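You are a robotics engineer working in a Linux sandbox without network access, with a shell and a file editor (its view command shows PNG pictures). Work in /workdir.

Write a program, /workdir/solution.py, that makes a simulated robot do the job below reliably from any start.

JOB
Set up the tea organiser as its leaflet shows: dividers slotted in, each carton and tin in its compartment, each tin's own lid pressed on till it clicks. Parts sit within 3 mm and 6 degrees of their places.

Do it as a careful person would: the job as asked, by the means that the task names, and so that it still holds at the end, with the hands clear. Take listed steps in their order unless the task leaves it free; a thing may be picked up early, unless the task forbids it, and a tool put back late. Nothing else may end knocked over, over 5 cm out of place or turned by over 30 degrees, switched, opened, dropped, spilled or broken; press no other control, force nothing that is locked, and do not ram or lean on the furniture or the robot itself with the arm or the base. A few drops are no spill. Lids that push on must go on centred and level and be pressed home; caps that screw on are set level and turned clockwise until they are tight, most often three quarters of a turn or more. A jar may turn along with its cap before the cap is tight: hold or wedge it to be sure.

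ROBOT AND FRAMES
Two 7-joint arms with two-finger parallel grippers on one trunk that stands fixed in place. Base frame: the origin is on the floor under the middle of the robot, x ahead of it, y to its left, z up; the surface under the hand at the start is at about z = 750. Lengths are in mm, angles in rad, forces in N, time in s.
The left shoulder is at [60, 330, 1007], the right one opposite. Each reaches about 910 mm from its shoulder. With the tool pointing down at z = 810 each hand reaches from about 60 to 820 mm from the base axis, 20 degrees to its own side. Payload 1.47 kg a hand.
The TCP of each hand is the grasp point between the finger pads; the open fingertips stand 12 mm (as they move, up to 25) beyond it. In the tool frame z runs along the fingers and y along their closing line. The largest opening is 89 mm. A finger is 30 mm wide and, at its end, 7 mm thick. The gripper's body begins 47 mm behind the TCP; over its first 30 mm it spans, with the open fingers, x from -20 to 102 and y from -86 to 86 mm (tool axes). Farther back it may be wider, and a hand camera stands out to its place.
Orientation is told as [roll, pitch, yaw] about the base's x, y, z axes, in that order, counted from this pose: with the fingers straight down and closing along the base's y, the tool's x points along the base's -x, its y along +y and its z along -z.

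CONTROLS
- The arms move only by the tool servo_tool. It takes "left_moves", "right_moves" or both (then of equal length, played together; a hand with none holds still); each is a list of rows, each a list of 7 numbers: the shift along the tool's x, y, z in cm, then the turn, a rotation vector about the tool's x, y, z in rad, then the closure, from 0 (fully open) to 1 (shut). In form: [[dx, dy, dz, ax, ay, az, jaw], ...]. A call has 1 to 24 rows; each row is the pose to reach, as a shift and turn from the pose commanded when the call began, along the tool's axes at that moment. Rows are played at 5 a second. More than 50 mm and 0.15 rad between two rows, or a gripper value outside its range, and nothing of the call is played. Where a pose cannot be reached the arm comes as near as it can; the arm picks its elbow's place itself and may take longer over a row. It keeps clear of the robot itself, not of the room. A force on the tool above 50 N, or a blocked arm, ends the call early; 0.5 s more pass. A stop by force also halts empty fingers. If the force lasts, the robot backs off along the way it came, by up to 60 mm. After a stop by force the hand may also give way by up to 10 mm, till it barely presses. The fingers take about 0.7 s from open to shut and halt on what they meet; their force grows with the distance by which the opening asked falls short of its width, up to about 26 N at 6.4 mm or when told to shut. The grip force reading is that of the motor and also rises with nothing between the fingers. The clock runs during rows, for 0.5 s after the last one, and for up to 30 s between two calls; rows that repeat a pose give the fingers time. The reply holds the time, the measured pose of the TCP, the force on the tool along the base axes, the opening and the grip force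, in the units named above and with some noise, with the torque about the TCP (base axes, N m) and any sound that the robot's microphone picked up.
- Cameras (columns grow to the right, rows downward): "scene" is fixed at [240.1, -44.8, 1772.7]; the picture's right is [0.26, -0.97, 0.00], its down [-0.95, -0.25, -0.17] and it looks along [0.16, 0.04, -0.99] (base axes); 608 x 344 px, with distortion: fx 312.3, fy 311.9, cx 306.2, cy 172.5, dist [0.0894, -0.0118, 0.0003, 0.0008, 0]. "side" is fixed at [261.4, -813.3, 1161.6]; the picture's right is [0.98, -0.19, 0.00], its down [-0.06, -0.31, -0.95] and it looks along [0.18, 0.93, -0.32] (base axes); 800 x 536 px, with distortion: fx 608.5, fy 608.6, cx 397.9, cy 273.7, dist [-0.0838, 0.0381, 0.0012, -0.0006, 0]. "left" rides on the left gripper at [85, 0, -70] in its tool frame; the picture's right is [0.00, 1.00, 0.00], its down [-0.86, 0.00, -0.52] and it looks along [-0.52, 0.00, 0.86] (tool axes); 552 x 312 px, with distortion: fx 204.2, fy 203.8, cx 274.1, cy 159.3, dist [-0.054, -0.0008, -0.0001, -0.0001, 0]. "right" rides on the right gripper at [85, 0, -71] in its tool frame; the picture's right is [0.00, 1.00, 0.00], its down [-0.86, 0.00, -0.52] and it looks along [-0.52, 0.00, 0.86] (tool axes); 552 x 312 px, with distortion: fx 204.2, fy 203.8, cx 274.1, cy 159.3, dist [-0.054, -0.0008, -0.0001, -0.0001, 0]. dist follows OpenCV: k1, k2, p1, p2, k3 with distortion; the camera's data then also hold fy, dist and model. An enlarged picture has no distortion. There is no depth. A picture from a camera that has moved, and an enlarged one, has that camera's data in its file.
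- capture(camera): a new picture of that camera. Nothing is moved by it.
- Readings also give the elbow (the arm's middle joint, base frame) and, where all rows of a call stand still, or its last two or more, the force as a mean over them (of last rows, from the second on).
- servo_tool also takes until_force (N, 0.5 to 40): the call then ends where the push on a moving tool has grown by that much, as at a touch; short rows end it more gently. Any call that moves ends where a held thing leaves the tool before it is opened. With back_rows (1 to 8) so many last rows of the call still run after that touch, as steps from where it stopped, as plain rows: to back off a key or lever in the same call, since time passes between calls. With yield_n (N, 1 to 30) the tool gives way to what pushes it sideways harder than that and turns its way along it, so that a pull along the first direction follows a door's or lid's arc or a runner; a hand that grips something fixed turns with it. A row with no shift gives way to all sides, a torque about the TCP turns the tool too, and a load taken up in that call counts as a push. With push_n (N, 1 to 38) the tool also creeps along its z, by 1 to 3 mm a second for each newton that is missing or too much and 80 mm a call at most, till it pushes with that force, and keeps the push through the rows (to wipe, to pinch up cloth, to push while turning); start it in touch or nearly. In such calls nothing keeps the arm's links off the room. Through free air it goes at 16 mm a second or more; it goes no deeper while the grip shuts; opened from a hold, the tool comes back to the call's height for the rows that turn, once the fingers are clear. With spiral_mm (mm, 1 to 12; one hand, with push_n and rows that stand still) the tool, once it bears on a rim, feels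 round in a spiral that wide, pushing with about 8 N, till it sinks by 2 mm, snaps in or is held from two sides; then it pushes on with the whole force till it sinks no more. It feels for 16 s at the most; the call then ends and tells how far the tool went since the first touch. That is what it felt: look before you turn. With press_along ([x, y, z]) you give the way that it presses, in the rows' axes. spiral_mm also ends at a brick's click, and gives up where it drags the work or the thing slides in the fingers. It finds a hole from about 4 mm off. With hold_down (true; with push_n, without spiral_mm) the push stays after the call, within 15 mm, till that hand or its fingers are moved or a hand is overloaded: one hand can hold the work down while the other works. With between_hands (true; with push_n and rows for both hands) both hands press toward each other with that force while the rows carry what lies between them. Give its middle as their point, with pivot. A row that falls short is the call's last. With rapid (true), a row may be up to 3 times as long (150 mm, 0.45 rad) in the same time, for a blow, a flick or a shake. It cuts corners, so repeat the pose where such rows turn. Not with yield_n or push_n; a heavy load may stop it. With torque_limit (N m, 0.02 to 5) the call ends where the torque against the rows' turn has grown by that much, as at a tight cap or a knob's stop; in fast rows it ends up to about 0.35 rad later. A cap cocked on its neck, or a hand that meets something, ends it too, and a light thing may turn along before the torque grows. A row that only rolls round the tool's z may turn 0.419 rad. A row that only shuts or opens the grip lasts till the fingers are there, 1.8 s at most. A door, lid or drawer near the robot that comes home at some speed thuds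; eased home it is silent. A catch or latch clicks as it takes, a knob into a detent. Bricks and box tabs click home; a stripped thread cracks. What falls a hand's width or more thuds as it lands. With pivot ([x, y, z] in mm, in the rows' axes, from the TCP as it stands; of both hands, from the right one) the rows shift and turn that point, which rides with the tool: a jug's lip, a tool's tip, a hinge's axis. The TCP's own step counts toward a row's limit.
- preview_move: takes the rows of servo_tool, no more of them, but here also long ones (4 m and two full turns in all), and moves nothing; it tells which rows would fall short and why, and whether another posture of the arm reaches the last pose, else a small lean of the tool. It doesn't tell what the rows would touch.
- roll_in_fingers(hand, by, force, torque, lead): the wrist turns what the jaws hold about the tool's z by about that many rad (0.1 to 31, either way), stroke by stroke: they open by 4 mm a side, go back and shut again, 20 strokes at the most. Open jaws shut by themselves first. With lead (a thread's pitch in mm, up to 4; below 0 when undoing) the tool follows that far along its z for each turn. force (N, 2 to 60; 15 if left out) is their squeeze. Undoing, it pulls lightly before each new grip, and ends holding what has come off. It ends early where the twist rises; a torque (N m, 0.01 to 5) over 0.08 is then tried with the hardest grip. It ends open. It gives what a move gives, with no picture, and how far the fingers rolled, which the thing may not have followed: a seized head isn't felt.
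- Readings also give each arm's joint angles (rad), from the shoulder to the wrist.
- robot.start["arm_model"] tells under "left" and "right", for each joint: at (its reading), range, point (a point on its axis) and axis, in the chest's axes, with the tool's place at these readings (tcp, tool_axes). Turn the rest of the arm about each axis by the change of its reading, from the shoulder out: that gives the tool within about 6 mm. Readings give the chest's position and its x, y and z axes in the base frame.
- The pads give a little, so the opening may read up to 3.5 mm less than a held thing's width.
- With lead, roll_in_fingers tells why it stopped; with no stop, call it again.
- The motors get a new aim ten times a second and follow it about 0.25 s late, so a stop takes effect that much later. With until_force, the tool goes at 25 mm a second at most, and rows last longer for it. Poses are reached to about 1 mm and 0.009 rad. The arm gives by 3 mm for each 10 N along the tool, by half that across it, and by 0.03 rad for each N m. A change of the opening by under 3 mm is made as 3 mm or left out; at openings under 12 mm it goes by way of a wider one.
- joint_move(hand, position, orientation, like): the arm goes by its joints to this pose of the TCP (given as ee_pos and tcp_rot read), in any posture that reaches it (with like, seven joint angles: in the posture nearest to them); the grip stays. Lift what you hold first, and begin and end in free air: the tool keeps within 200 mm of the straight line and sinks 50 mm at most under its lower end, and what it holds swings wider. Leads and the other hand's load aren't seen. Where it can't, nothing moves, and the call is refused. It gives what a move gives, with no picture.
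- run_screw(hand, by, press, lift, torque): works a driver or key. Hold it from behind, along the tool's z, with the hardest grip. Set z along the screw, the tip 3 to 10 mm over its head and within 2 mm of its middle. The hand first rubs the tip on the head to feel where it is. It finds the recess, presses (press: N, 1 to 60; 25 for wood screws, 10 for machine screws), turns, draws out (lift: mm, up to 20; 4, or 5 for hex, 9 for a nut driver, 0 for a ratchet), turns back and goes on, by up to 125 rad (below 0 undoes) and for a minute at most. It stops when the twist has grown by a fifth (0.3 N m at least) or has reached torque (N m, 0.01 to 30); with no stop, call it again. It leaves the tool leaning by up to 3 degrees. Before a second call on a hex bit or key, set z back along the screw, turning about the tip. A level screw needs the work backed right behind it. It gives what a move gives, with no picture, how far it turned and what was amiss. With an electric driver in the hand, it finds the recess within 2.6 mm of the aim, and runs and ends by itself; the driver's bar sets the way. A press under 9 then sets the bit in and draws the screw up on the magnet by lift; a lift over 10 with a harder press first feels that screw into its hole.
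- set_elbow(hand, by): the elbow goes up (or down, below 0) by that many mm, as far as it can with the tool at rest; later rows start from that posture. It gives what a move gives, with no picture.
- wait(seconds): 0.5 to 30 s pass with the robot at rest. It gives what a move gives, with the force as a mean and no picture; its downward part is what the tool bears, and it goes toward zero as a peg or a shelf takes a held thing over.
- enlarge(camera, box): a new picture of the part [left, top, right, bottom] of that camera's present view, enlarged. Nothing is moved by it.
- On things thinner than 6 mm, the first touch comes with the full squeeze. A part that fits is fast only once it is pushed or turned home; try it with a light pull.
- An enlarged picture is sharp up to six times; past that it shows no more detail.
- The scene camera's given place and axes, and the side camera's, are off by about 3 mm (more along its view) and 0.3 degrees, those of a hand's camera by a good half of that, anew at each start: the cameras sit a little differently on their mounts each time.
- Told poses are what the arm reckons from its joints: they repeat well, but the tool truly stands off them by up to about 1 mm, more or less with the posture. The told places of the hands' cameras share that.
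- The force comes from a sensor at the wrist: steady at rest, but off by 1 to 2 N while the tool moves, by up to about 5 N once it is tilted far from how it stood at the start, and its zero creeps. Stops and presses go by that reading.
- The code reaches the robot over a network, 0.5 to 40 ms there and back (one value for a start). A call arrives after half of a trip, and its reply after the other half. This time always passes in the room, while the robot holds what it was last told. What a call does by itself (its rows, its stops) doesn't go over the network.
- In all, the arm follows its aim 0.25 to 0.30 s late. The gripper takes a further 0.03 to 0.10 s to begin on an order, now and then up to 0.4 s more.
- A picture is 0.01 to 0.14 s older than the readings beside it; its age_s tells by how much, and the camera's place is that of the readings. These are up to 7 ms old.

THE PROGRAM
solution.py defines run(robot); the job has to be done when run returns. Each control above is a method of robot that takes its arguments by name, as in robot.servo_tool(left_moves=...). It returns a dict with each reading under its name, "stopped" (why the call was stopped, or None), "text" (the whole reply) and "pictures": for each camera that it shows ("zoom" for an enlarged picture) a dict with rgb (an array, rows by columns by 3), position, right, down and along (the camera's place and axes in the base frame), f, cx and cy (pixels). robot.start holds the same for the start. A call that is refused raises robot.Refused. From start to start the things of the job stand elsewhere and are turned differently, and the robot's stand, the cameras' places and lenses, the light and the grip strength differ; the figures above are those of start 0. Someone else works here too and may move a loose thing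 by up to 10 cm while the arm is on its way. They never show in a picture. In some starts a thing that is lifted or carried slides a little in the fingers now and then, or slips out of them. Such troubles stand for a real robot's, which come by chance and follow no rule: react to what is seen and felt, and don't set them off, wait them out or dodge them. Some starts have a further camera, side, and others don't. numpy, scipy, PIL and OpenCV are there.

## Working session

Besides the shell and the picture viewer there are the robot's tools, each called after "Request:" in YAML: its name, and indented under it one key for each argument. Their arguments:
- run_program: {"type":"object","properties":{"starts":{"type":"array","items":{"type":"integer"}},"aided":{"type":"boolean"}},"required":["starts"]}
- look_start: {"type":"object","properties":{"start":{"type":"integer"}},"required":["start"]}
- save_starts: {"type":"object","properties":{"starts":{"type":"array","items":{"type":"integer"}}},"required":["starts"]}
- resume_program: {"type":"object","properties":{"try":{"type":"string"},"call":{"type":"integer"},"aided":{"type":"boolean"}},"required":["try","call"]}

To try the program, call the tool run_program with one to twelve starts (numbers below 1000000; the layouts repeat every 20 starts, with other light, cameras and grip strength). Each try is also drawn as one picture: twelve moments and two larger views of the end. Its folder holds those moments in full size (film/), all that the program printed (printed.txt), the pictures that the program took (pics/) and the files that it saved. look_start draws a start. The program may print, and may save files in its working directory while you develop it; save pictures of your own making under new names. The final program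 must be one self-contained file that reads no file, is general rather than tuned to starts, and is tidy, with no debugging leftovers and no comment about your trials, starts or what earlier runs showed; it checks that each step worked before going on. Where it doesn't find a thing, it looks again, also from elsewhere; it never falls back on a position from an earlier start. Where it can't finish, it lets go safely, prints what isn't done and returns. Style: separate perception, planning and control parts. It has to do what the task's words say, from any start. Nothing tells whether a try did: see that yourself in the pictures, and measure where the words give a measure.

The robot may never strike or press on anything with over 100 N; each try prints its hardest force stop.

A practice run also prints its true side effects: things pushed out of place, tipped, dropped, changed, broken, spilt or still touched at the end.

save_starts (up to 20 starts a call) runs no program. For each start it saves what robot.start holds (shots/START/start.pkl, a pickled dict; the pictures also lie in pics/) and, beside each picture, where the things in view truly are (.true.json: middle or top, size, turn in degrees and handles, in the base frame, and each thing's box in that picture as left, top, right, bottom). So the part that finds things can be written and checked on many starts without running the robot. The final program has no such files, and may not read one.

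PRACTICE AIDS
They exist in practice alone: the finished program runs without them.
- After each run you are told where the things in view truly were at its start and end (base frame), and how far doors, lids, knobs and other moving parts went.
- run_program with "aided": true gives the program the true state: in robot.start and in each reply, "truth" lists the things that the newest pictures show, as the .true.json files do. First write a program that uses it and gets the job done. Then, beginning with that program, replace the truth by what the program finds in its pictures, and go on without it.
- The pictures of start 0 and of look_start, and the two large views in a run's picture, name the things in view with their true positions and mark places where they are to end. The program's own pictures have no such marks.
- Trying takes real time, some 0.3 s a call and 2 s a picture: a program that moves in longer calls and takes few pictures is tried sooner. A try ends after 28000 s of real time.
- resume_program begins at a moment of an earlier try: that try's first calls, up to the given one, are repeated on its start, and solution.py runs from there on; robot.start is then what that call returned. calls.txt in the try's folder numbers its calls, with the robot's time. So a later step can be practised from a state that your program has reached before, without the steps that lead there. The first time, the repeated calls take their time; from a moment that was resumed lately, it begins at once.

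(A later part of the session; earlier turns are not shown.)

```bash
cd /workdir; ls -R runs/002_start0 | head -60; head -c 1500 runs/002_start0/printed.txt; cat runs/002_start0/calls.txt
mkdir -p tools; cat > tools/mont.py <<'E'
import sys, cv2, numpy as np
# usage: mont.py out cols scale files...
out,cols,sc=sys.argv[1],int(sys.argv[2]),float(sys.argv[3])
ims=[cv2.imread(f) for f in sys.argv[4:]]
ims=[cv2.resize(i,None,fx=sc,fy=sc,interpolation=cv2.INTER_CUBIC if sc>1 else cv2.INTER_AREA) for i in ims]
H=max(i.shape[0] for i in ims);W=max(i.shape[1] for i in ims)
rows=(len(ims)+cols-1)//cols
M=np.zeros((rows*H,cols*W,3),np.uint8)
for k,i in enumerate(ims):
    r,c=divmod(k,cols); M[r*H:r*H+i.shape[0],c*W:c*W+i.shape[1]]=i
    cv2.putText(M,sys.argv[4+k].split('/')[-1][:-4],(c*W+4,r*H+14),0,0.45,(0,255,255),1)
cv2.imwrite(out,M)
E
python3 tools/mont.py /tmp/v/m.png 2 1.3 runs/002_start0/pics/00[3456]_zoom.png
```

```text
runs/002_start0:
calls.txt
film
film.png
pics
printed.txt
solution.py

runs/002_start0/film:
00_0s.png
01_0s.png
02_0s.png
03_0s.png
04_0s.png
05_0s.png
06_0s.png
07_0s.png
08_0s.png
09_0s.png
10_0s.png
11_0s.png

runs/002_start0/pics:
000_left.json
000_left.png
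000_right.json
000_right.png
000_scene.json
000_scene.png
000_side.json
000_side.png
001_zoom.json
001_zoom.png
002_zoom.json
002_zoom.png
003_zoom.json
003_zoom.png
004_zoom.json
004_zoom.png
005_zoom.json
005_zoom.png
006_zoom.json
006_zoom.png
007_zoom.json
007_zoom.png
['Refused', '__class__', '__delattr__', '__dict__', '__dir__', '__doc__', '__eq__', '__firstlineno__', '__format__', '__ge__', '__getattr__', '__getattribute__', '__getstate__', '__gt__', '__hash__', '__init__', '__init_subclass__', '__le__', '__lt__', '__module__', '__ne__', '__new__', '__reduce__', '__reduce_ex__', '__repr__', '__setattr__', '__sizeof__', '__static_attributes__', '__str__', '__subclasshook__', '__weakref__', '_answer', '_n', 'start']
[{'name': 'tea organiser', 'centre': [472.0, -23.0, 771.0], 'size': [206.0, 141.0, 42.0], 'yaw': -98.0, 'tilt': 0, 'foot_top_z': [750.0, 792.0]}, {'name': 'long divider', 'centre': [348.0, -39.0, 772.0], 'size': [196.0, 5.0, 36.0], 'yaw': -89.0, 'tilt': 0, 'foot_top_z': [754.0, 790.0]}, {'name': 'short divider', 'centre': [278.0, -40.0, 772.0], 'size': [131.0, 5.0, 36.0], 'yaw': -89.0, 'tilt': 0, 'foot_top_z': [754.0, 790.0]}, {'name': 'short divider', 'centre': [313.0, -39.0, 772.0], 'size': [131.0, 5.0, 36.0], 'yaw': -89.0, 'tilt': 0, 'foot_top_z': [754.0, 790.0]}, {'name': 'red tea tin', 'centre': [396.0, -194.0, 783.0], 'size': [52.0, 52.0, 66.0], 'yaw': -86.0, 'tilt': 0, 'foot_top_z': [750.0, 816.0]}, {'name': 'green tea tin', 'centre': [315.0, -190.0, 783.0], 'size': [52.0, 52.0, 66.0], 'yaw': -168.0, 'tilt': 0, 'foot_top_z': [750.0, 816.0]}, {'name': 'blue tea tin', 'centre': [541.0, -197.0, 783.0], 'size': [52.0, 52.0, 66.0], 'yaw': -113.0, 'tilt': 0, 'foot_top_z': [750.0, 816.0]}, {'name': 'sugar carton', 'centre': [501 0.1 s enlarge
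2 0.1 s enlarge
3 0.1 s enlarge
4 0.2 s enlarge
5 0.2 s enlarge
6 0.2 s enlarge
7 0.3 s enlarge
```

View /tmp/v/m.png

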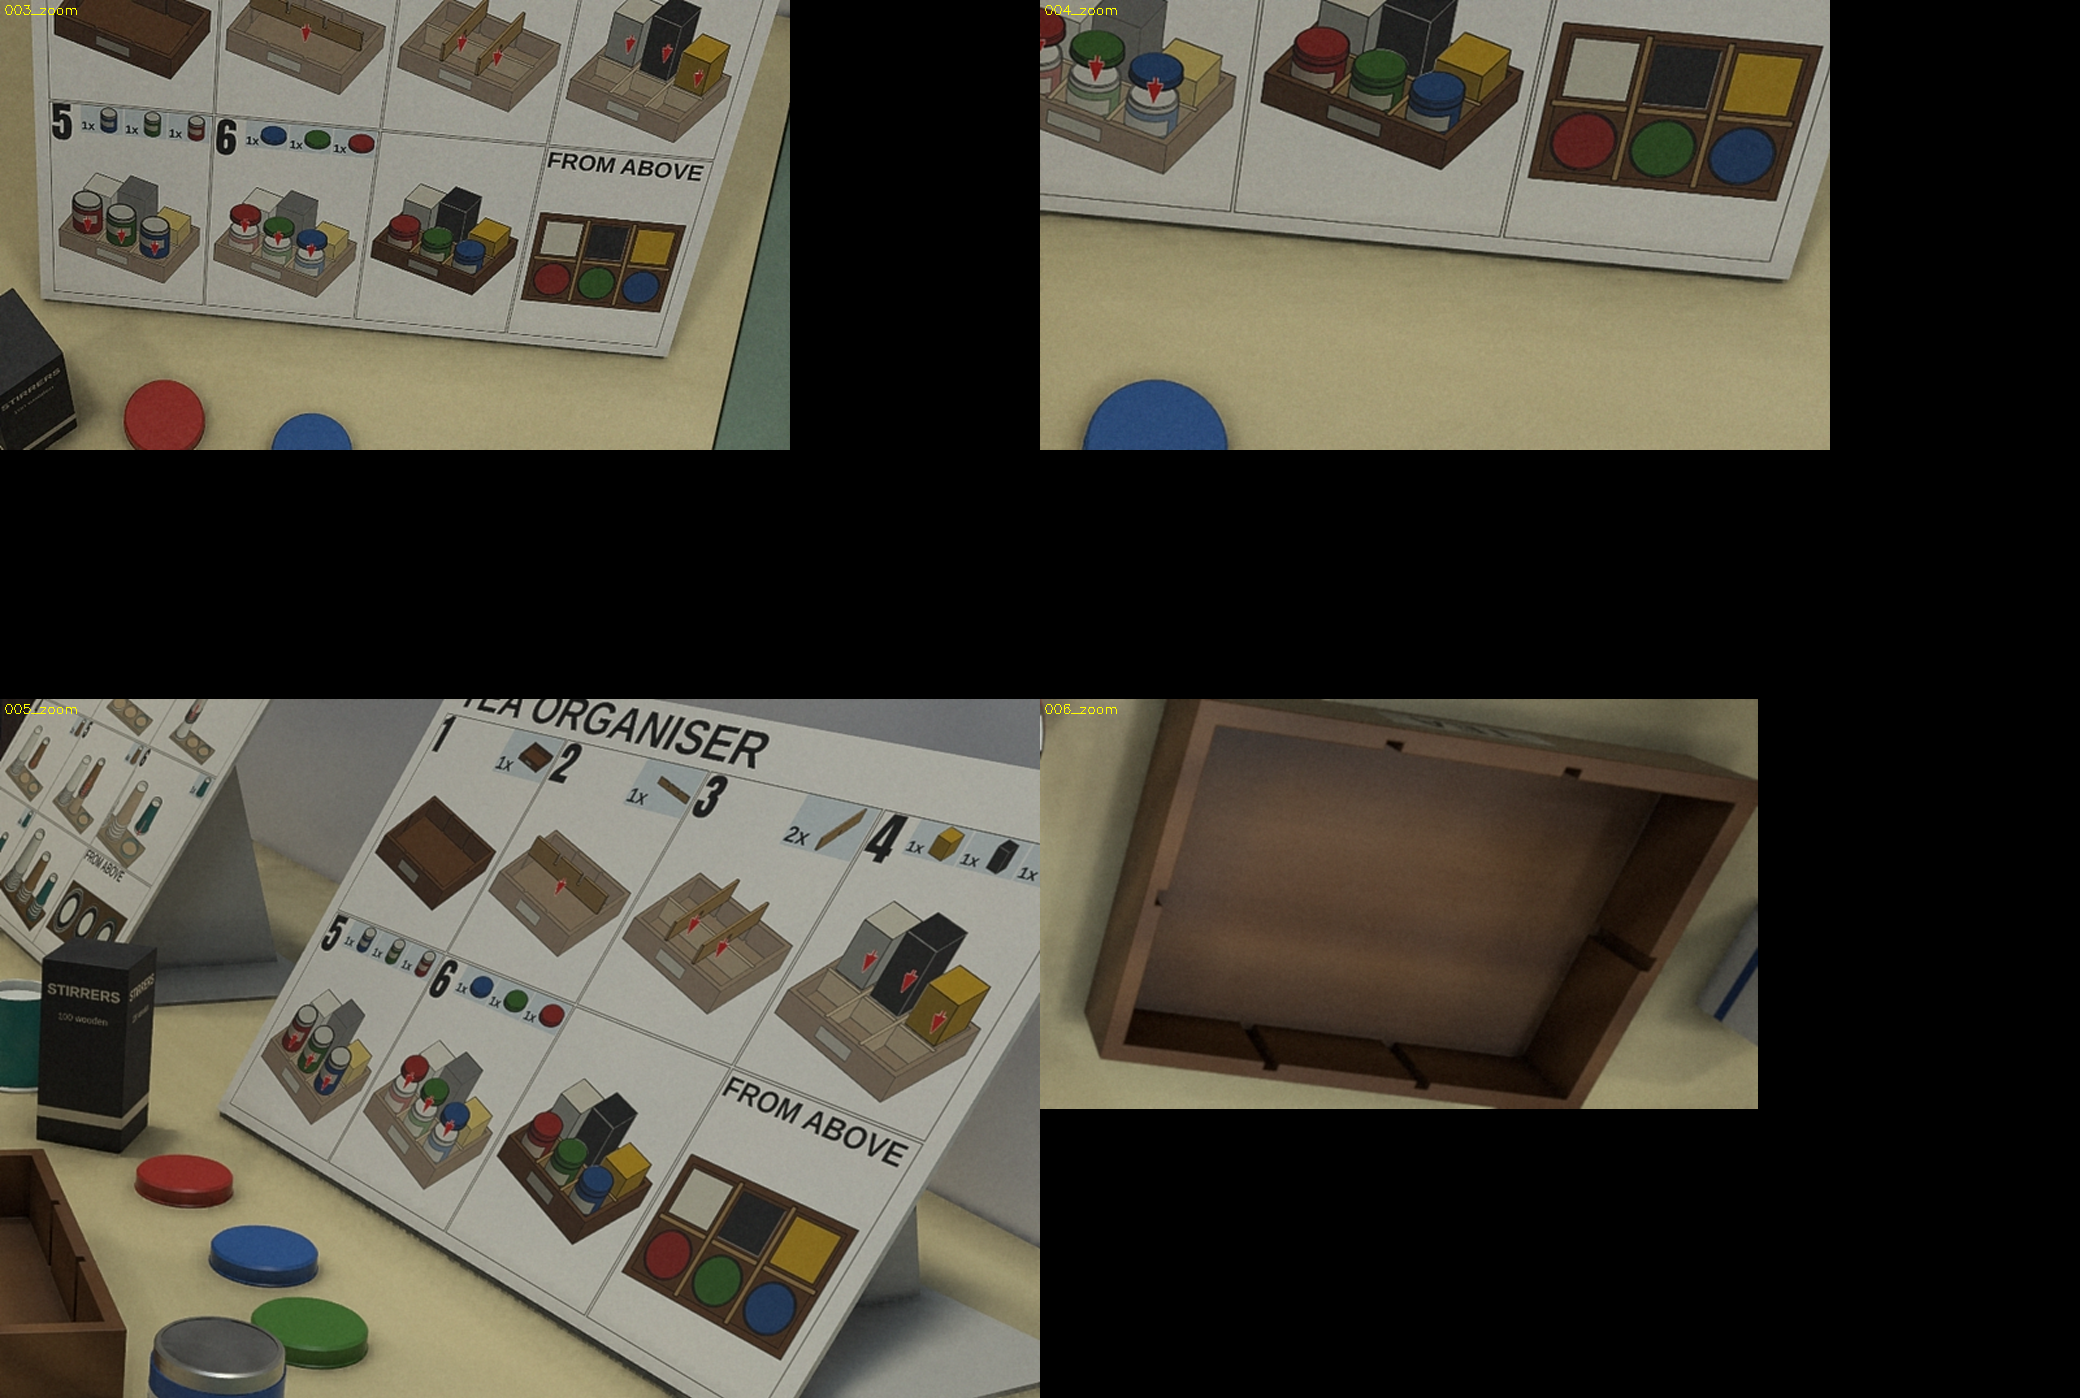

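```bash
cd /workdir; python3 tools/mont.py /tmp/v/m.png 2 1.2 runs/002_start0/pics/00[127]_zoom.png runs/002_start12/pics/00[12467]_zoom.png
```

```text
(no output)
```

View /tmp/v/m.png

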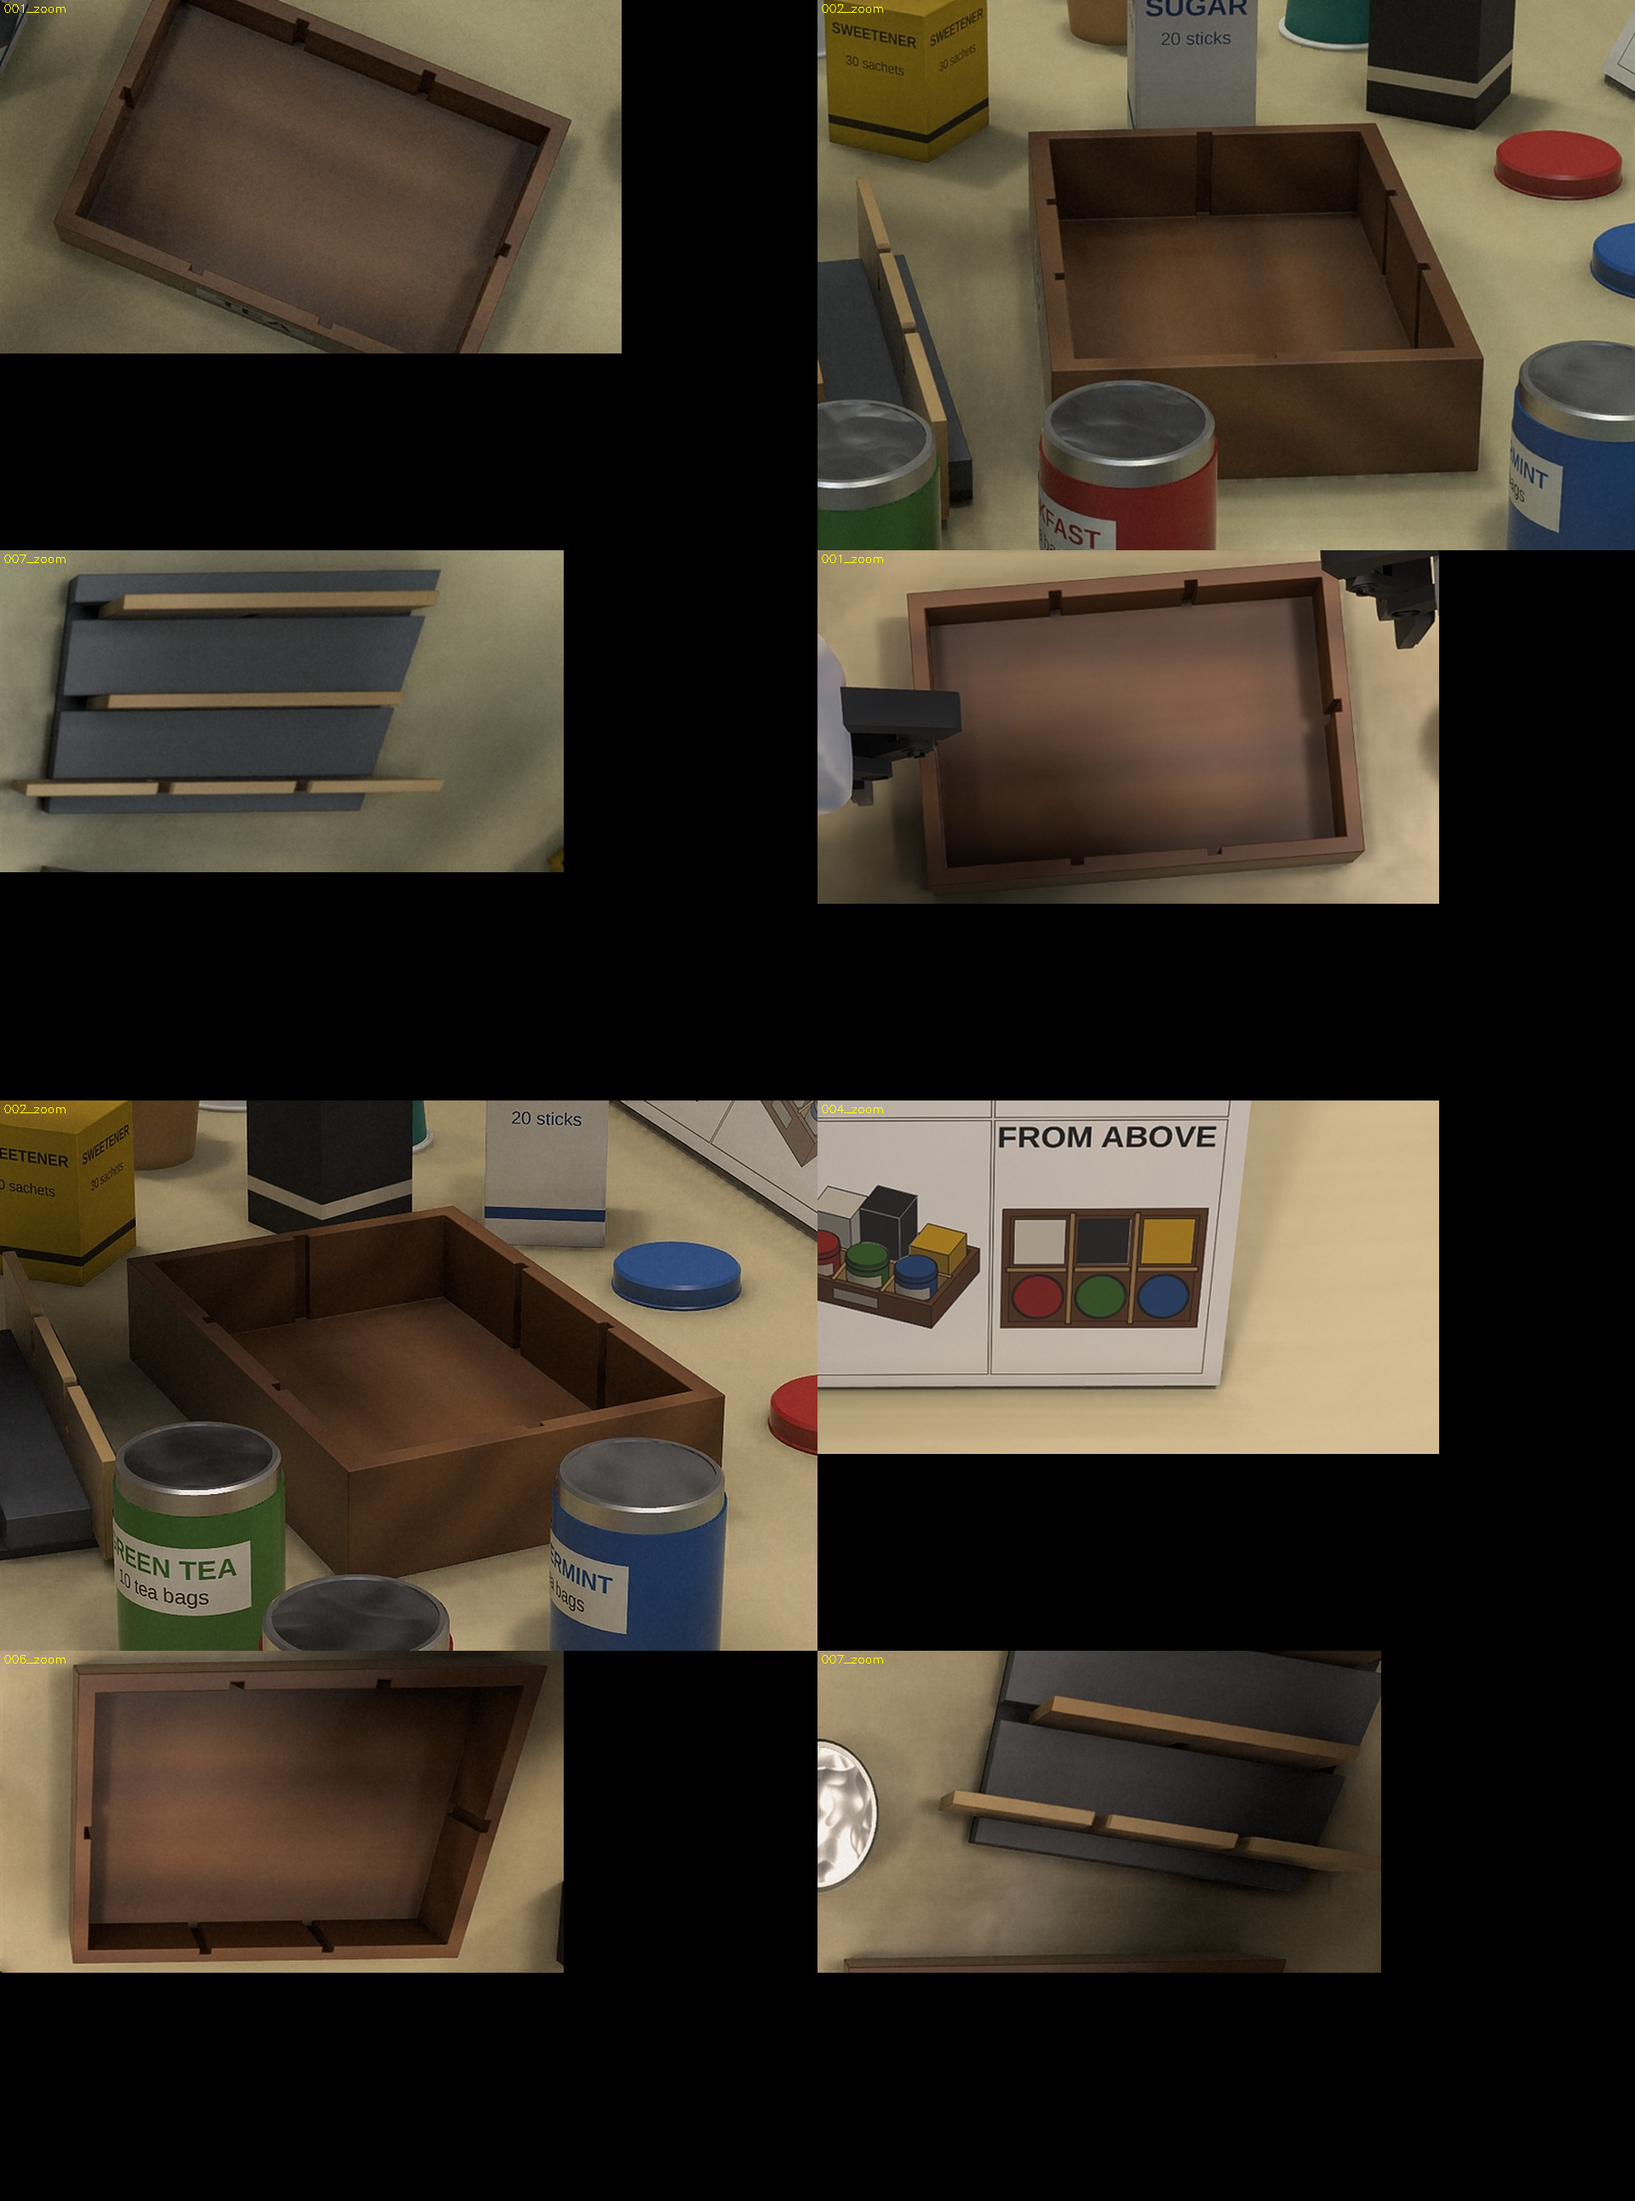

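View /workdir/runs/002_start12/film.png

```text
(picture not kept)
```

```bash
cd /workdir; cat > tools/explib.py <<'E'
import numpy as np, cv2, pickle, time
from scipy.spatial.transform import Rotation as Rot
np.set_printoptions(precision=3,suppress=True,linewidth=200)
R0=np.diag([-1.,1,-1])
def rpy(r): return Rot.from_euler('xyz',r).as_matrix()@R0
def down(yaw,pitch=0,roll=0): return Rot.from_euler('z',yaw).as_matrix()@Rot.from_euler('xy',[roll,pitch]).as_matrix()@R0
def proj(p, X):
    d=np.asarray(X,float)-p['position']
    x=d@p['right']/(d@p['along']); y=d@p['down']/(d@p['along'])
    k=p.get('dist',np.zeros(5)); r2=x*x+y*y
    s=1+k[0]*r2+k[1]*r2*r2
    return np.array([p['cx']+p['f']*x*s,p['cy']+p.get('fy',p['f'])*y*s])
def zoom(robot,cam,p,X,half):
    c=proj(p,X); h,w=p['rgb'].shape[:2]
    d=np.linalg.norm(np.asarray(X)-p['position']); hw=half*p['f']/d
    box=[max(0,c[0]-hw),max(0,c[1]-hw*h/w),min(w,c[0]+hw),min(h,c[1]+hw*h/w)]
    return robot.enlarge(camera=cam,box=[int(b) for b in box])['pictures']['zoom']
class Arm:
    def __init__(s,robot,h):
        s.r=robot;s.h=h;s.take(robot.start);s.cp,s.cR=s.p.copy(),s.R.copy();s.jaw=1-s.w/89 if s.w<87 else 0
    def take(s,r):
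        h=s.h;s.last=r;s.p=np.array(r[h+'_ee_pos']);s.R=rpy(r[h+'_tcp_rot']);s.w=r[h+'_grip_width'];s.F=np.array(r[h+'_contact_force']);s.M=np.array(r[h+'_moment']);s.gf=r[h+'_grip_force']
    def go(s,p=None,R=None,jaw=None,step=40,hold=0,tag='',**kw):
        p=s.cp if p is None else np.array(p,float);R=s.cR if R is None else R
        if jaw is not None:s.jaw=jaw
        d=s.cR.T@(p-s.cp);w=Rot.from_matrix(s.cR.T@R).as_rotvec()
        n=int(max(1,np.ceil(np.linalg.norm(d)/step),np.ceil(np.linalg.norm(w)/0.14)))
        rows=[[*(d/10*k/n),*(w*k/n),s.jaw] for k in range(1,n+1)];rows+=[rows[-1]]*hold
        t=time.time()
        r=s.r.servo_tool(**{s.h+'_moves':[[float(x) for x in q] for q in rows]},**kw);s.take(r)
        e=Rot.from_matrix(s.R@R.T).as_rotvec()
        print(tag,'t',r['clock'],'real %.1f'%(time.time()-t),'p',s.p,'err',s.p-p,'rerr',e*1000,'w',s.w,'gf',s.gf,'F',s.F,'M',s.M,r['stopped'],list(r['pictures']))
        if r['stopped']: s.cp,s.cR=s.p.copy(),R; print(r['text'][:300])
        else: s.cp,s.cR=p,R
        return r
def thing(r,n): return [t for t in r['truth'] if t['name']==n]
E
cat tools/explib.py > solution.py; cat >> solution.py <<'E'
def run(robot):
    s=robot.start
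    A=Arm(robot,'right')
    r=A.go([470,-120,950],down(0)); print(r['text']); print([k for k in r])
    A.go(hold=2); A.go(hold=2)
    for d in (0.3,0.3,-0.3,-0.3,1,-1): A.go(A.cp+[d,0,0],hold=1,tag=str(d))
    for d in (0.002,0.002,-0.004): A.go(R=Rot.from_euler('z',d).as_matrix()@A.cR,hold=1,tag=str(d))
    A.go([470,-23,830],down(np.radians(-8)))
    for jaw in (0,0.2,0.38,0.6,0.8,1):
        A.go([470,-23,800],jaw=jaw,hold=4,tag='jaw%g'%jaw)
        A.go([470,-23,755],step=5,until_force=3,tag='touch')
        r=robot.wait(seconds=0.5);A.take(r);print('wait',A.p,A.F) 
        if jaw==0: print(r['text'])
    A.go([470,-23,900])
    for yaw in (0,1.57):
      for jaw in (0,0.38,1):
        A.go(R=down(yaw+0.37),jaw=jaw,hold=4)
        t=time.time();z=zoom(robot,'side',s['pictures']['side'],[470,-23,950],150);print(time.time()-t)
        pickle.dump((z,A.p,A.R,A.w),open(f'g_{yaw}_{jaw}.pkl','wb'))
E
```

```text
(no output)
```

Request:
run_program:
  starts: [0]
  aided: true

```text
start 0: the program ran to its end; ended at 55 s after 44 calls; force stops 0; side effects: none; picture: runs/004_start0/film.png
truly, at the start (base frame, mm): tea organiser middle [472.0, -23.0, 771.0], turned -98.0 degrees; long divider middle [348.0, -39.0, 772.0], turned -89.0 degrees; short divider middle [278.0, -40.0, 772.0], turned -89.0 degrees; short divider middle [313.0, -39.0, 772.0], turned -89.0 degrees; red tea tin middle [396.0, -194.0, 783.0], turned -86.0 degrees; green tea tin middle [315.0, -190.0, 783.0], turned -168.0 degrees; blue tea tin middle [541.0, -197.0, 783.0], turned -113.0 degrees; sugar carton middle [502.0, 164.0, 794.0], turned -9.0 degrees; stirrer carton middle [625.0, 188.0, 806.0], turned 51.0 degrees; sweetener carton middle [382.0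, 199.0, 784.0], turned 140.0 degrees; red tin lid middle [647.0, 96.0, 755.0], turned 58.0 degrees; green tin lid middle [636.0, -85.0, 755.0], turned -6.0 degrees; blue tin lid middle [650.0, -4.0, 755.0], turned 99.0 degrees; large paper cup middle [343.0, 340.0, 796.0], turned -43.0 degrees; medium paper cup middle [503.0, 315.0, 789.0], turned -70.0 degrees; small paper cup middle [610.0, 290.0, 780.0], turned 98.0 degrees
truly, at the end (base frame, mm): tea organiser middle [478.0, -18.0, 771.0], turned -98.0 degrees; long divider middle [348.0, -39.0, 772.0], turned -89.0 degrees; short divider middle [278.0, -40.0, 772.0], turned -89.0 degrees; short divider middle [313.0, -39.0, 772.0], turned -89.0 degrees; red tea tin middle [396.0, -194.0, 783.0], turned -86.0 degrees; green tea tin middle [315.0, -190.0, 783.0], turned -168.0 degrees; blue tea tin middle [541.0, -197.0, 783.0], turned -113.0 degrees; sugar carton middle [502.0, 164.0, 794.0], turned -9.0 degrees; stirrer carton middle [625.0, 188.0, 806.0], turned 51.0 degrees; sweetener carton middle [382.0, 199.0, 784.0], turned 140.0 degrees; red tin lid middle [647.0, 96.0, 755.0], turned 58.0 degrees; green tin lid middle [636.0, -85.0, 755.0], turned -6.0 degrees; blue tin lid middle [650.0, -4.0, 755.0], turned 99.0 degrees; divider stand middle [313.0, -39.0, 757.0], turned -89.0 degrees; large paper cup middle [343.0, 340.0, 796.0], turned -43.0 degrees; medium paper cup middle [503.0, 315.0, 789.0], turned -70.0 degrees
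  0.  ] stopped in row 6 (right hand): the force on the tool changed by as much as was asked; the commanded pose now lies on the row's line, as far along as the tool got []
clock: 35.7
left_ee_pos: [429.9, 169.7, 995.7]
left_tcp_rot: [0.0, 0.0, -0.002]
left_contact_force: [0.5, 0.2, -0.1]
left_moment: [-0.04, 0.08, -0.01]
left_grip_width: 88.8
left_grip_force: 0.1
left_joint angles: [0.681, -0.248, -0.248, 2.208, -0.066, 1.175, -2.679]
left_elbow: [51.0, 353.9, 1304.0]
wait [470.9 -22.9 781.7] [-0.2 -0.1  0.4]
jaw1 t 38.3 real 0.4 p [470.  -23.1 800.2] err [ 0.  -0.1  0.2] rerr [ 1.981 -0.277  1.626] w 0.0 gf 20.9 F [-0.2  0.1  0.1] M [-0.03 -0.03  0.  ] None []
touch t 40.0 real 0.5 p [470.  -22.7 780.5] err [ 0.   0.3 25.5] rerr [ 1.981 -0.277  1.626] w 0.0 gf 20.4 F [0.1 0.1 0.9] M [-0.03 -0.02  0.01] stopped in row 6 (right hand): the force on the tool changed by as much as was asked; the commanded pose now lies on the row's line, as far along as the tool got []
clock: 40.0
left_ee_pos: [429.9, 169.7, 995.7]
left_tcp_rot: [0.0, 0.0, -0.002]
left_contact_force: [0.6, 0.2, 0.0]
left_moment: [-0.03, 0.1, 0.0]
left_grip_width: 88.8
left_grip_force: 0.1
left_joint angles: [0.681, -0.248, -0.248, 2.208, -0.066, 1.175, -2.679]
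left_elbow: [51.0, 353.9, 1304.0]
rig
wait [470.  -22.7 780.5] [0.1 0.1 0.5]
 t 42.2 real 0.6 p [469.1 -23.1 900.1] err [-0.9 -0.1  0.1] rerr [ 4.675 -2.673  1.631] w 0.0 gf 20.9 F [-0.2  0.3  0.5] M [-0.04 -0.02 -0.01] None []
 t 44.4 real 0.5 p [469.4 -22.8 900. ] err [-0.6  0.2  0. ] rerr [ 0.725 -1.864  2.   ] w 88.8 gf 0.0 F [-0.1 -0.1  0.2] M [ 0.01 -0.01  0.01] None []
0.8708882331848145
 t 46.4 real 0.5 p [469.4 -22.8 900. ] err [-0.6  0.2  0. ] rerr [ 0.725 -1.864  2.   ] w 54.8 gf 0.1 F [-0.2  0.   0.2] M [-0.01 -0.03  0.  ] None []
0.8443894386291504
 t 48.4 real 0.5 p [469.4 -22.8 900.1] err [-0.6  0.2  0.1] rerr [ 0.725 -1.864  2.   ] w 0.0 gf 21.2 F [-0.3 -0.1  0.1] M [ 0.01 -0.03  0.  ] None []
0.662644624710083
 t 51.2 real 0.9 p [469.8 -23.6 900.3] err [-0.2 -0.6  0.3] rerr [   3.38    -3.775 -565.005] w 88.8 gf 0.0 F [0.  0.1 0.1] M [-0.01  0.    0.01] None []
0.7497375011444092
 t 53.2 real 0.5 p [469.6 -23.4 900. ] err [-0.4 -0.4  0. ] rerr [   2.37    -3.863 -565.003] w 54.8 gf 0.1 F [ 0.2 -0.1  0.1] M [0.   0.04 0.01] None []
0.9310498237609863
 t 55.2 real 0.5 p [469.6 -23.4 900. ] err [-0.4 -0.4  0. ] rerr [   2.37    -3.863 -565.003] w 0.0 gf 21.6 F [ 0.  -0.1  0.1] M [0.02 0.01 0.01] None []
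0.6834609508514404
```

```bash
cd /workdir; d=$(ls -d runs/* | tail -1); ls $d $d/pics | head -40; cat $d/printed.txt
```

```text
runs/004_start0:
calls.txt
film
film.png
g_0_0.38.pkl
g_0_0.pkl
g_0_1.pkl
g_1.57_0.38.pkl
g_1.57_0.pkl
g_1.57_1.pkl
pics
printed.txt
solution.py

runs/004_start0/pics:
000_left.json
000_left.png
000_right.json
000_right.png
000_scene.json
000_scene.png
000_side.json
000_side.png
041_zoom.json
041_zoom.png
044_zoom.json
044_zoom.png
046_zoom.json
046_zoom.png
048_zoom.json
048_zoom.png
051_zoom.json
051_zoom.png
053_zoom.json
053_zoom.png
 t 1.8 real 0.5 p [ 469.5 -119.7  950. ] err [-0.5  0.3  0. ] rerr [-1.    -0.002  4.   ] w 88.8 gf 0.1 F [-0.2  0.   0.4] M [ 0.01 -0.03  0.01] None []
clock: 1.8
left_ee_pos: [429.9, 169.9, 995.7]
left_tcp_rot: [0.0, 0.0, -0.002]
left_contact_force: [0.2, 0.5, -0.2]
left_moment: [-0.07, 0.03, 0.0]
left_grip_width: 88.8
left_grip_force: 0.0
left_joint angles: [0.681, -0.248, -0.248, 2.21, -0.066, 1.175, -2.679]
left_elbow: [51.0, 353.9, 1304.0]
right_ee_pos: [469.5, -119.7, 950.0]
right_tcp_rot: [-0.001, 0.0, 0.004]
right_contact_force: [-0.2, 0.0, 0.4]
right_moment: [0.01, -0.03, 0.01]
right_grip_width: 88.8
right_grip_force: 0.1
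right_joint angles: [1.621, -0.03, -1.138, 2.105, -0.031, 1.049, -2.646]
right_elbow: [107.1, -314.0, 1301.0]
right joints allow a turn about the tool's z of: [5.585, -1.047]
chest position: [-0.0, 0.0, 1007.1]
chest axes: [[1.0, 0.0, 0.0], [0.0, 1.0, 0.0], [0.0, 0.0, 1.0]]
['stopped', 'text', 'clock', 'left_ee_pos', 'left_tcp_rot', 'left_contact_force', 'left_moment', 'left_grip_width', 'left_grip_force', 'left_joint angles', 'left_elbow', 'right_ee_pos', 'right_tcp_rot', 'right_contact_force', 'right_moment', 'right_grip_width', 'right_grip_force', 'right_joint angles', 'right_elbow', "right joints allow a turn about the tool's z of", 'chest position', 'chest axes', 'truth', 'pictures']
 t 3.0 real 0.3 p [ 469.5 -119.7  950.1] err [-0.5  0.3  0.1] rerr [ 0.004 -2.     4.   ] w 88.8 gf 0.1 F [-0.1 -0.1  0.3] M [ 0.02 -0.02  0.  ] None []
 t 4.1 real 0.4 p [ 469.5 -119.7  950.1] err [-0.5  0.3  0.1] rerr [ 0.004 -2.     4.   ] w 88.8 gf 0.1 F [-0.2 -0.1  0.3] M [ 0.02 -0.03  0.  ] None []
0.3 t 5.1 real 0.3 p [ 469.6 -119.7  950.1] err [-0.7  0.3  0.1] rerr [ 0.004 -2.     4.   ] w 88.8 gf 0.1 F [-0.2  0.   0.1] M [ 0.   -0.03  0.01] None []
0.3 t 6.1 real 0.7 p [ 470.6 -119.7  949.9] err [ 0.   0.3 -0.1] rerr [ 0.004 -2.     4.   ] w 88.8 gf 0.0 F [ 0.  -0.1  0. ] M [0.01 0.   0.  ] None []
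-0.3 t 7.1 real 0.3 p [ 470.5 -120.   949.8] err [ 0.2  0.  -0.2] rerr [ 0.004 -2.     4.   ] w 88.8 gf 0.1 F [ 0.  -0.1  0.1] M [0.01 0.   0.01] None []
-0.3 t 8.1 real 0.2 p [ 469.5 -120.4  949.7] err [-0.5 -0.4 -0.3] rerr [ 0.004 -2.     4.   ] w 88.8 gf 0.1 F [-0.3  0.1  0.2] M [-0.02 -0.04  0.  ] None []
1 t 9.1 real 0.2 p [ 470.5 -120.4  949.8] err [-0.5 -0.4 -0.2] rerr [ 0.004 -2.     4.   ] w 88.8 gf 0.1 F [-0.2  0.   0.2] M [ 0.   -0.02  0.01] None []
-1 t 10.0 real 0.3 p [ 469.4 -120.3  949.8] err [-0.6 -0.3 -0.2] rerr [ 0.004 -2.     4.   ] w 88.8 gf 0.0 F [-0.1  0.1  0.3] M [ 0.   -0.02  0.  ] None []
0.002 t 11.0 real 0.3 p [ 469.4 -120.3  949.8] err [-0.6 -0.3 -0.2] rerr [ 0.006 -2.     2.   ] w 88.8 gf 0.0 F [-0.2 -0.1  0.3] M [ 0.02 -0.02  0.01] None []
0.002 t 12.0 real 0.5 p [ 469.5 -120.4  949.8] err [-0.5 -0.4 -0.2] rerr [ 0.008 -2.     0.   ] w 88.8 gf 0.1 F [-0.2 -0.1  0.2] M [ 0.01 -0.02  0.  ] None []
-0.004 t 13.0 real 0.3 p [ 469.4 -120.4  949.8] err [-0.6 -0.4 -0.2] rerr [ 0.004 -2.     4.   ] w 88.8 gf 0.1 F [-0.2 -0.2  0.2] M [ 0.02 -0.02  0.  ] None []
 t 14.4 real 0.4 p [469.6 -23.8 829.5] err [-0.4 -0.8 -0.5] rerr [0.278 1.981 0.626] w 88.8 gf 0.0 F [-0.1 -0.1  0.3] M [ 0.01 -0.02  0.01] None []
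jaw0 t 16.0 real 0.4 p [469.9 -23.3 800.5] err [-0.1 -0.3  0.5] rerr [ 3.962 -0.553  1.626] w 88.8 gf 0.0 F [-0.2 -0.2  0.3] M [ 0.03 -0.03  0.  ] None []
touch t 18.1 real 0.7 p [469.9 -22.8 768.7] err [-0.1  0.2 13.7] rerr [ 1.981 -0.277  1.626] w 88.8 gf 0.3 F [ 0.1 -0.4  1. ] M [-0.06 -0.03  0.01] stopped in row 8 (right hand): the force on the tool changed by as much as was asked; the commanded pose now lies on the row's line, as far along as the tool got []
clock: 18.1
left_ee_pos: [429.9, 169.6, 995.7]
left_tcp_rot: [0.0, 0.0, -0.002]
left_contact_force: [0.2, 0.4, -0.2]
left_moment: [-0.06, 0.02, 0.0]
left_grip_width: 88.8
left_grip_force: 0.0
left_joint angles: [0.681, -0.248, -0.248, 2.208, -0.066, 1.175, -2.679]
left_elbow: [51.0, 353.9, 1304.0]
r
wait [469.8 -22.7 768.7] [-0.1 -0.2  0.6]
clock: 19.2
left_ee_pos: [429.9, 169.6, 995.7]
left_tcp_rot: [0.0, 0.0, -0.002]
left_contact_force: [0.1, 0.2, -0.3]
left_mean force: [0.14, 0.3, -0.19]
left_moment: [-0.04, 0.0, -0.01]
left_grip_width: 88.8
left_grip_force: 0.1
left_joint angles: [0.681, -0.248, -0.248, 2.208, -0.066, 1.175, -2.679]
left_elbow: [51.0, 353.9, 1304.0]
right_ee_pos: [469.8, -22.7, 768.7]
right_tcp_rot: [0.004, 0.0, -0.138]
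right_contact_force: [-0.1, -0.2, 0.6]
right_mean force: [0.0, -0.18, 0.73]
right_moment: [-0.03, -0.04, 0.01]
right_grip_width: 88.8
right_grip_force: 0.1
right_joint angles: [1.395, 0.62, -0.791, 2.04, 0.654, 0.749, -2.808]
right_elbow: [132.1, -138.9, 1223.8]
chest position: [-0.0, 0.0, 1007.1]
chest axes: [[1.0, 0.0, 0.0], [0.0, 1.0, 0.0], [0.0, 0.0, 1.0]]
jaw0.2 t 20.8 real 0.4 p [469.8 -23.1 799.5] err [-0.2 -0.1 -0.5] rerr [ 3.962 -0.553  1.626] w 70.8 gf 0.0 F [-0.4  0.   0.1] M [ 0.01 -0.05  0.  ] None []
touch t 22.7 real 0.6 p [470.  -22.5 774.7] err [ 0.   0.5 19.7] rerr [ 1.98  -0.279 -0.374] w 71.2 gf 0.7 F [-0.1 -0.3  1.4] M [-0.05  0.04 -0.01] stopped in row 7 (right hand): the force on the tool changed by as much as was asked; the commanded pose now lies on the row's line, as far along as the tool got []
clock: 22.7
left_ee_pos: [429.9, 169.7, 995.7]
left_tcp_rot: [0.0, 0.0, -0.002]
left_contact_force: [0.4, 0.3, -0.1]
left_moment: [-0.06, 0.06, 0.0]
left_grip_width: 88.8
left_grip_force: 0.0
left_joint angles: [0.681, -0.248, -0.248, 2.208, -0.066, 1.175, -2.679]
left_elbow: [51.0, 353.9, 1304.0]
r
wait [469.4 -23.7 775.1] [0.2 0.1 0.6]
jaw0.38 t 25.3 real 0.8 p [469.6 -23.7 799.7] err [-0.4 -0.7 -0.3] rerr [ 3.962 -0.553  1.626] w 54.8 gf 0.1 F [-0.2 -0.1  0.2] M [ 0.01 -0.02  0.01] None []
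touch t 27.1 real 0.6 p [470.  -23.3 778.3] err [ 0.  -0.3 23.3] rerr [ 1.981 -0.277  1.626] w 55.2 gf 0.3 F [-0.1 -0.2  0.7] M [ 0.02 -0.02  0.  ] stopped in row 6 (right hand): the force on the tool changed by as much as was asked; the commanded pose now lies on the row's line, as far along as the tool got []
clock: 27.1
left_ee_pos: [429.9, 169.6, 995.7]
left_tcp_rot: [0.0, 0.0, -0.002]
left_contact_force: [0.2, 0.3, -0.4]
left_moment: [-0.07, 0.03, 0.0]
left_grip_width: 88.8
left_grip_force: 0.0
left_joint angles: [0.681, -0.248, -0.248, 2.208, -0.066, 1.175, -2.679]
left_elbow: [51.0, 353.9, 1304.0]
r
wait [469.9 -23.4 778.4] [-0.2 -0.1  0.2]
jaw0.6 t 29.7 real 0.4 p [469.4 -23.5 800.2] err [-0.6 -0.5  0.2] rerr [ 1.981 -0.277  1.626] w 36.0 gf 0.1 F [0.  0.1 0.1] M [-0.01  0.    0.  ] None []
touch t 31.4 real 0.6 p [469.3 -23.3 780.7] err [-0.7 -0.3 25.7] rerr [ 1.981 -0.277  1.626] w 36.0 gf 0.2 F [ 0.1 -0.2  0.5] M [0.01 0.01 0.01] stopped in row 6 (right hand): the force on the tool changed by as much as was asked; the commanded pose now lies on the row's line, as far along as the tool got []
clock: 31.4
left_ee_pos: [429.9, 169.7, 995.7]
left_tcp_rot: [0.0, 0.0, -0.002]
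left_contact_force: [0.2, 0.2, -0.2]
left_moment: [-0.05, 0.04, -0.01]
left_grip_width: 88.8
left_grip_force: 0.1
left_joint angles: [0.681, -0.248, -0.248, 2.208, -0.066, 1.175, -2.679]
left_elbow: [51.0, 353.9, 1304.0]
wait [469.3 -23.3 780.7] [0.  0.  0.2]
jaw0.8 t 34.0 real 0.4 p [470.4 -23.3 799.8] err [ 0.4 -0.3 -0.2] rerr [ 1.981 -0.277  1.626] w 18.0 gf 0.0 F [-0.1 -0.1  0.1] M [0.02 0.   0.  ] None []
touch t 35.7 real 0.4 p [471.  -23.1 781.7] err [ 1.  -0.1 26.7] rerr [ 1.981 -0.277  1.626] w 18.0 gf 0.2 F [-0.2 -0.3  0.8] M [-0.03 -0.03  0.  ] stopped in row 6 (right hand): the force on the tool changed by as much as was asked; the commanded pose now lies on the row's line, as far along as the tool got []
clock: 35.7
left_ee_pos: [429.9, 169.7, 995.7]
left_tcp_rot: [0.0, 0.0, -0.002]
left_contact_force: [0.5, 0.2, -0.1]
left_moment: [-0.04, 0.08, -0.01]
left_grip_width: 88.8
left_grip_force: 0.1
left_joint angles: [0.681, -0.248, -0.248, 2.208, -0.066, 1.175, -2.679]
left_elbow: [51.0, 353.9, 1304.0]
wait [470.9 -22.9 781.7] [-0.2 -0.1  0.4]
jaw1 t 38.3 real 0.4 p [470.  -23.1 800.2] err [ 0.  -0.1  0.2] rerr [ 1.981 -0.277  1.626] w 0.0 gf 20.9 F [-0.2  0.1  0.1] M [-0.03 -0.03  0.  ] None []
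touch t 40.0 real 0.5 p [470.  -22.7 780.5] err [ 0.   0.3 25.5] rerr [ 1.981 -0.277  1.626] w 0.0 gf 20.4 F [0.1 0.1 0.9] M [-0.03 -0.02  0.01] stopped in row 6 (right hand): the force on the tool changed by as much as was asked; the commanded pose now lies on the row's line, as far along as the tool got []
clock: 40.0
left_ee_pos: [429.9, 169.7, 995.7]
left_tcp_rot: [0.0, 0.0, -0.002]
left_contact_force: [0.6, 0.2, 0.0]
left_moment: [-0.03, 0.1, 0.0]
left_grip_width: 88.8
left_grip_force: 0.1
left_joint angles: [0.681, -0.248, -0.248, 2.208, -0.066, 1.175, -2.679]
left_elbow: [51.0, 353.9, 1304.0]
rig
wait [470.  -22.7 780.5] [0.1 0.1 0.5]
 t 42.2 real 0.6 p [469.1 -23.1 900.1] err [-0.9 -0.1  0.1] rerr [ 4.675 -2.673  1.631] w 0.0 gf 20.9 F [-0.2  0.3  0.5] M [-0.04 -0.02 -0.01] None []
 t 44.4 real 0.5 p [469.4 -22.8 900. ] err [-0.6  0.2  0. ] rerr [ 0.725 -1.864  2.   ] w 88.8 gf 0.0 F [-0.1 -0.1  0.2] M [ 0.01 -0.01  0.01] None []
0.8708882331848145
 t 46.4 real 0.5 p [469.4 -22.8 900. ] err [-0.6  0.2  0. ] rerr [ 0.725 -1.864  2.   ] w 54.8 gf 0.1 F [-0.2  0.   0.2] M [-0.01 -0.03  0.  ] None []
0.8443894386291504
 t 48.4 real 0.5 p [469.4 -22.8 900.1] err [-0.6  0.2  0.1] rerr [ 0.725 -1.864  2.   ] w 0.0 gf 21.2 F [-0.3 -0.1  0.1] M [ 0.01 -0.03  0.  ] None []
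0.662644624710083
 t 51.2 real 0.9 p [469.8 -23.6 900.3] err [-0.2 -0.6  0.3] rerr [   3.38    -3.775 -565.005] w 88.8 gf 0.0 F [0.  0.1 0.1] M [-0.01  0.    0.01] None []
0.7497375011444092
 t 53.2 real 0.5 p [469.6 -23.4 900. ] err [-0.4 -0.4  0. ] rerr [   2.37    -3.863 -565.003] w 54.8 gf 0.1 F [ 0.2 -0.1  0.1] M [0.   0.04 0.01] None []
0.9310498237609863
 t 55.2 real 0.5 p [469.6 -23.4 900. ] err [-0.4 -0.4  0. ] rerr [   2.37    -3.863 -565.003] w 0.0 gf 21.6 F [ 0.  -0.1  0.1] M [0.02 0.01 0.01] None []
0.6834609508514404
```

```bash
cd /workdir; python3 tools/mont.py /tmp/v/m.png 3 0.8 runs/004_start0/pics/0[45]*_zoom.png
```

```text
(no output)
```

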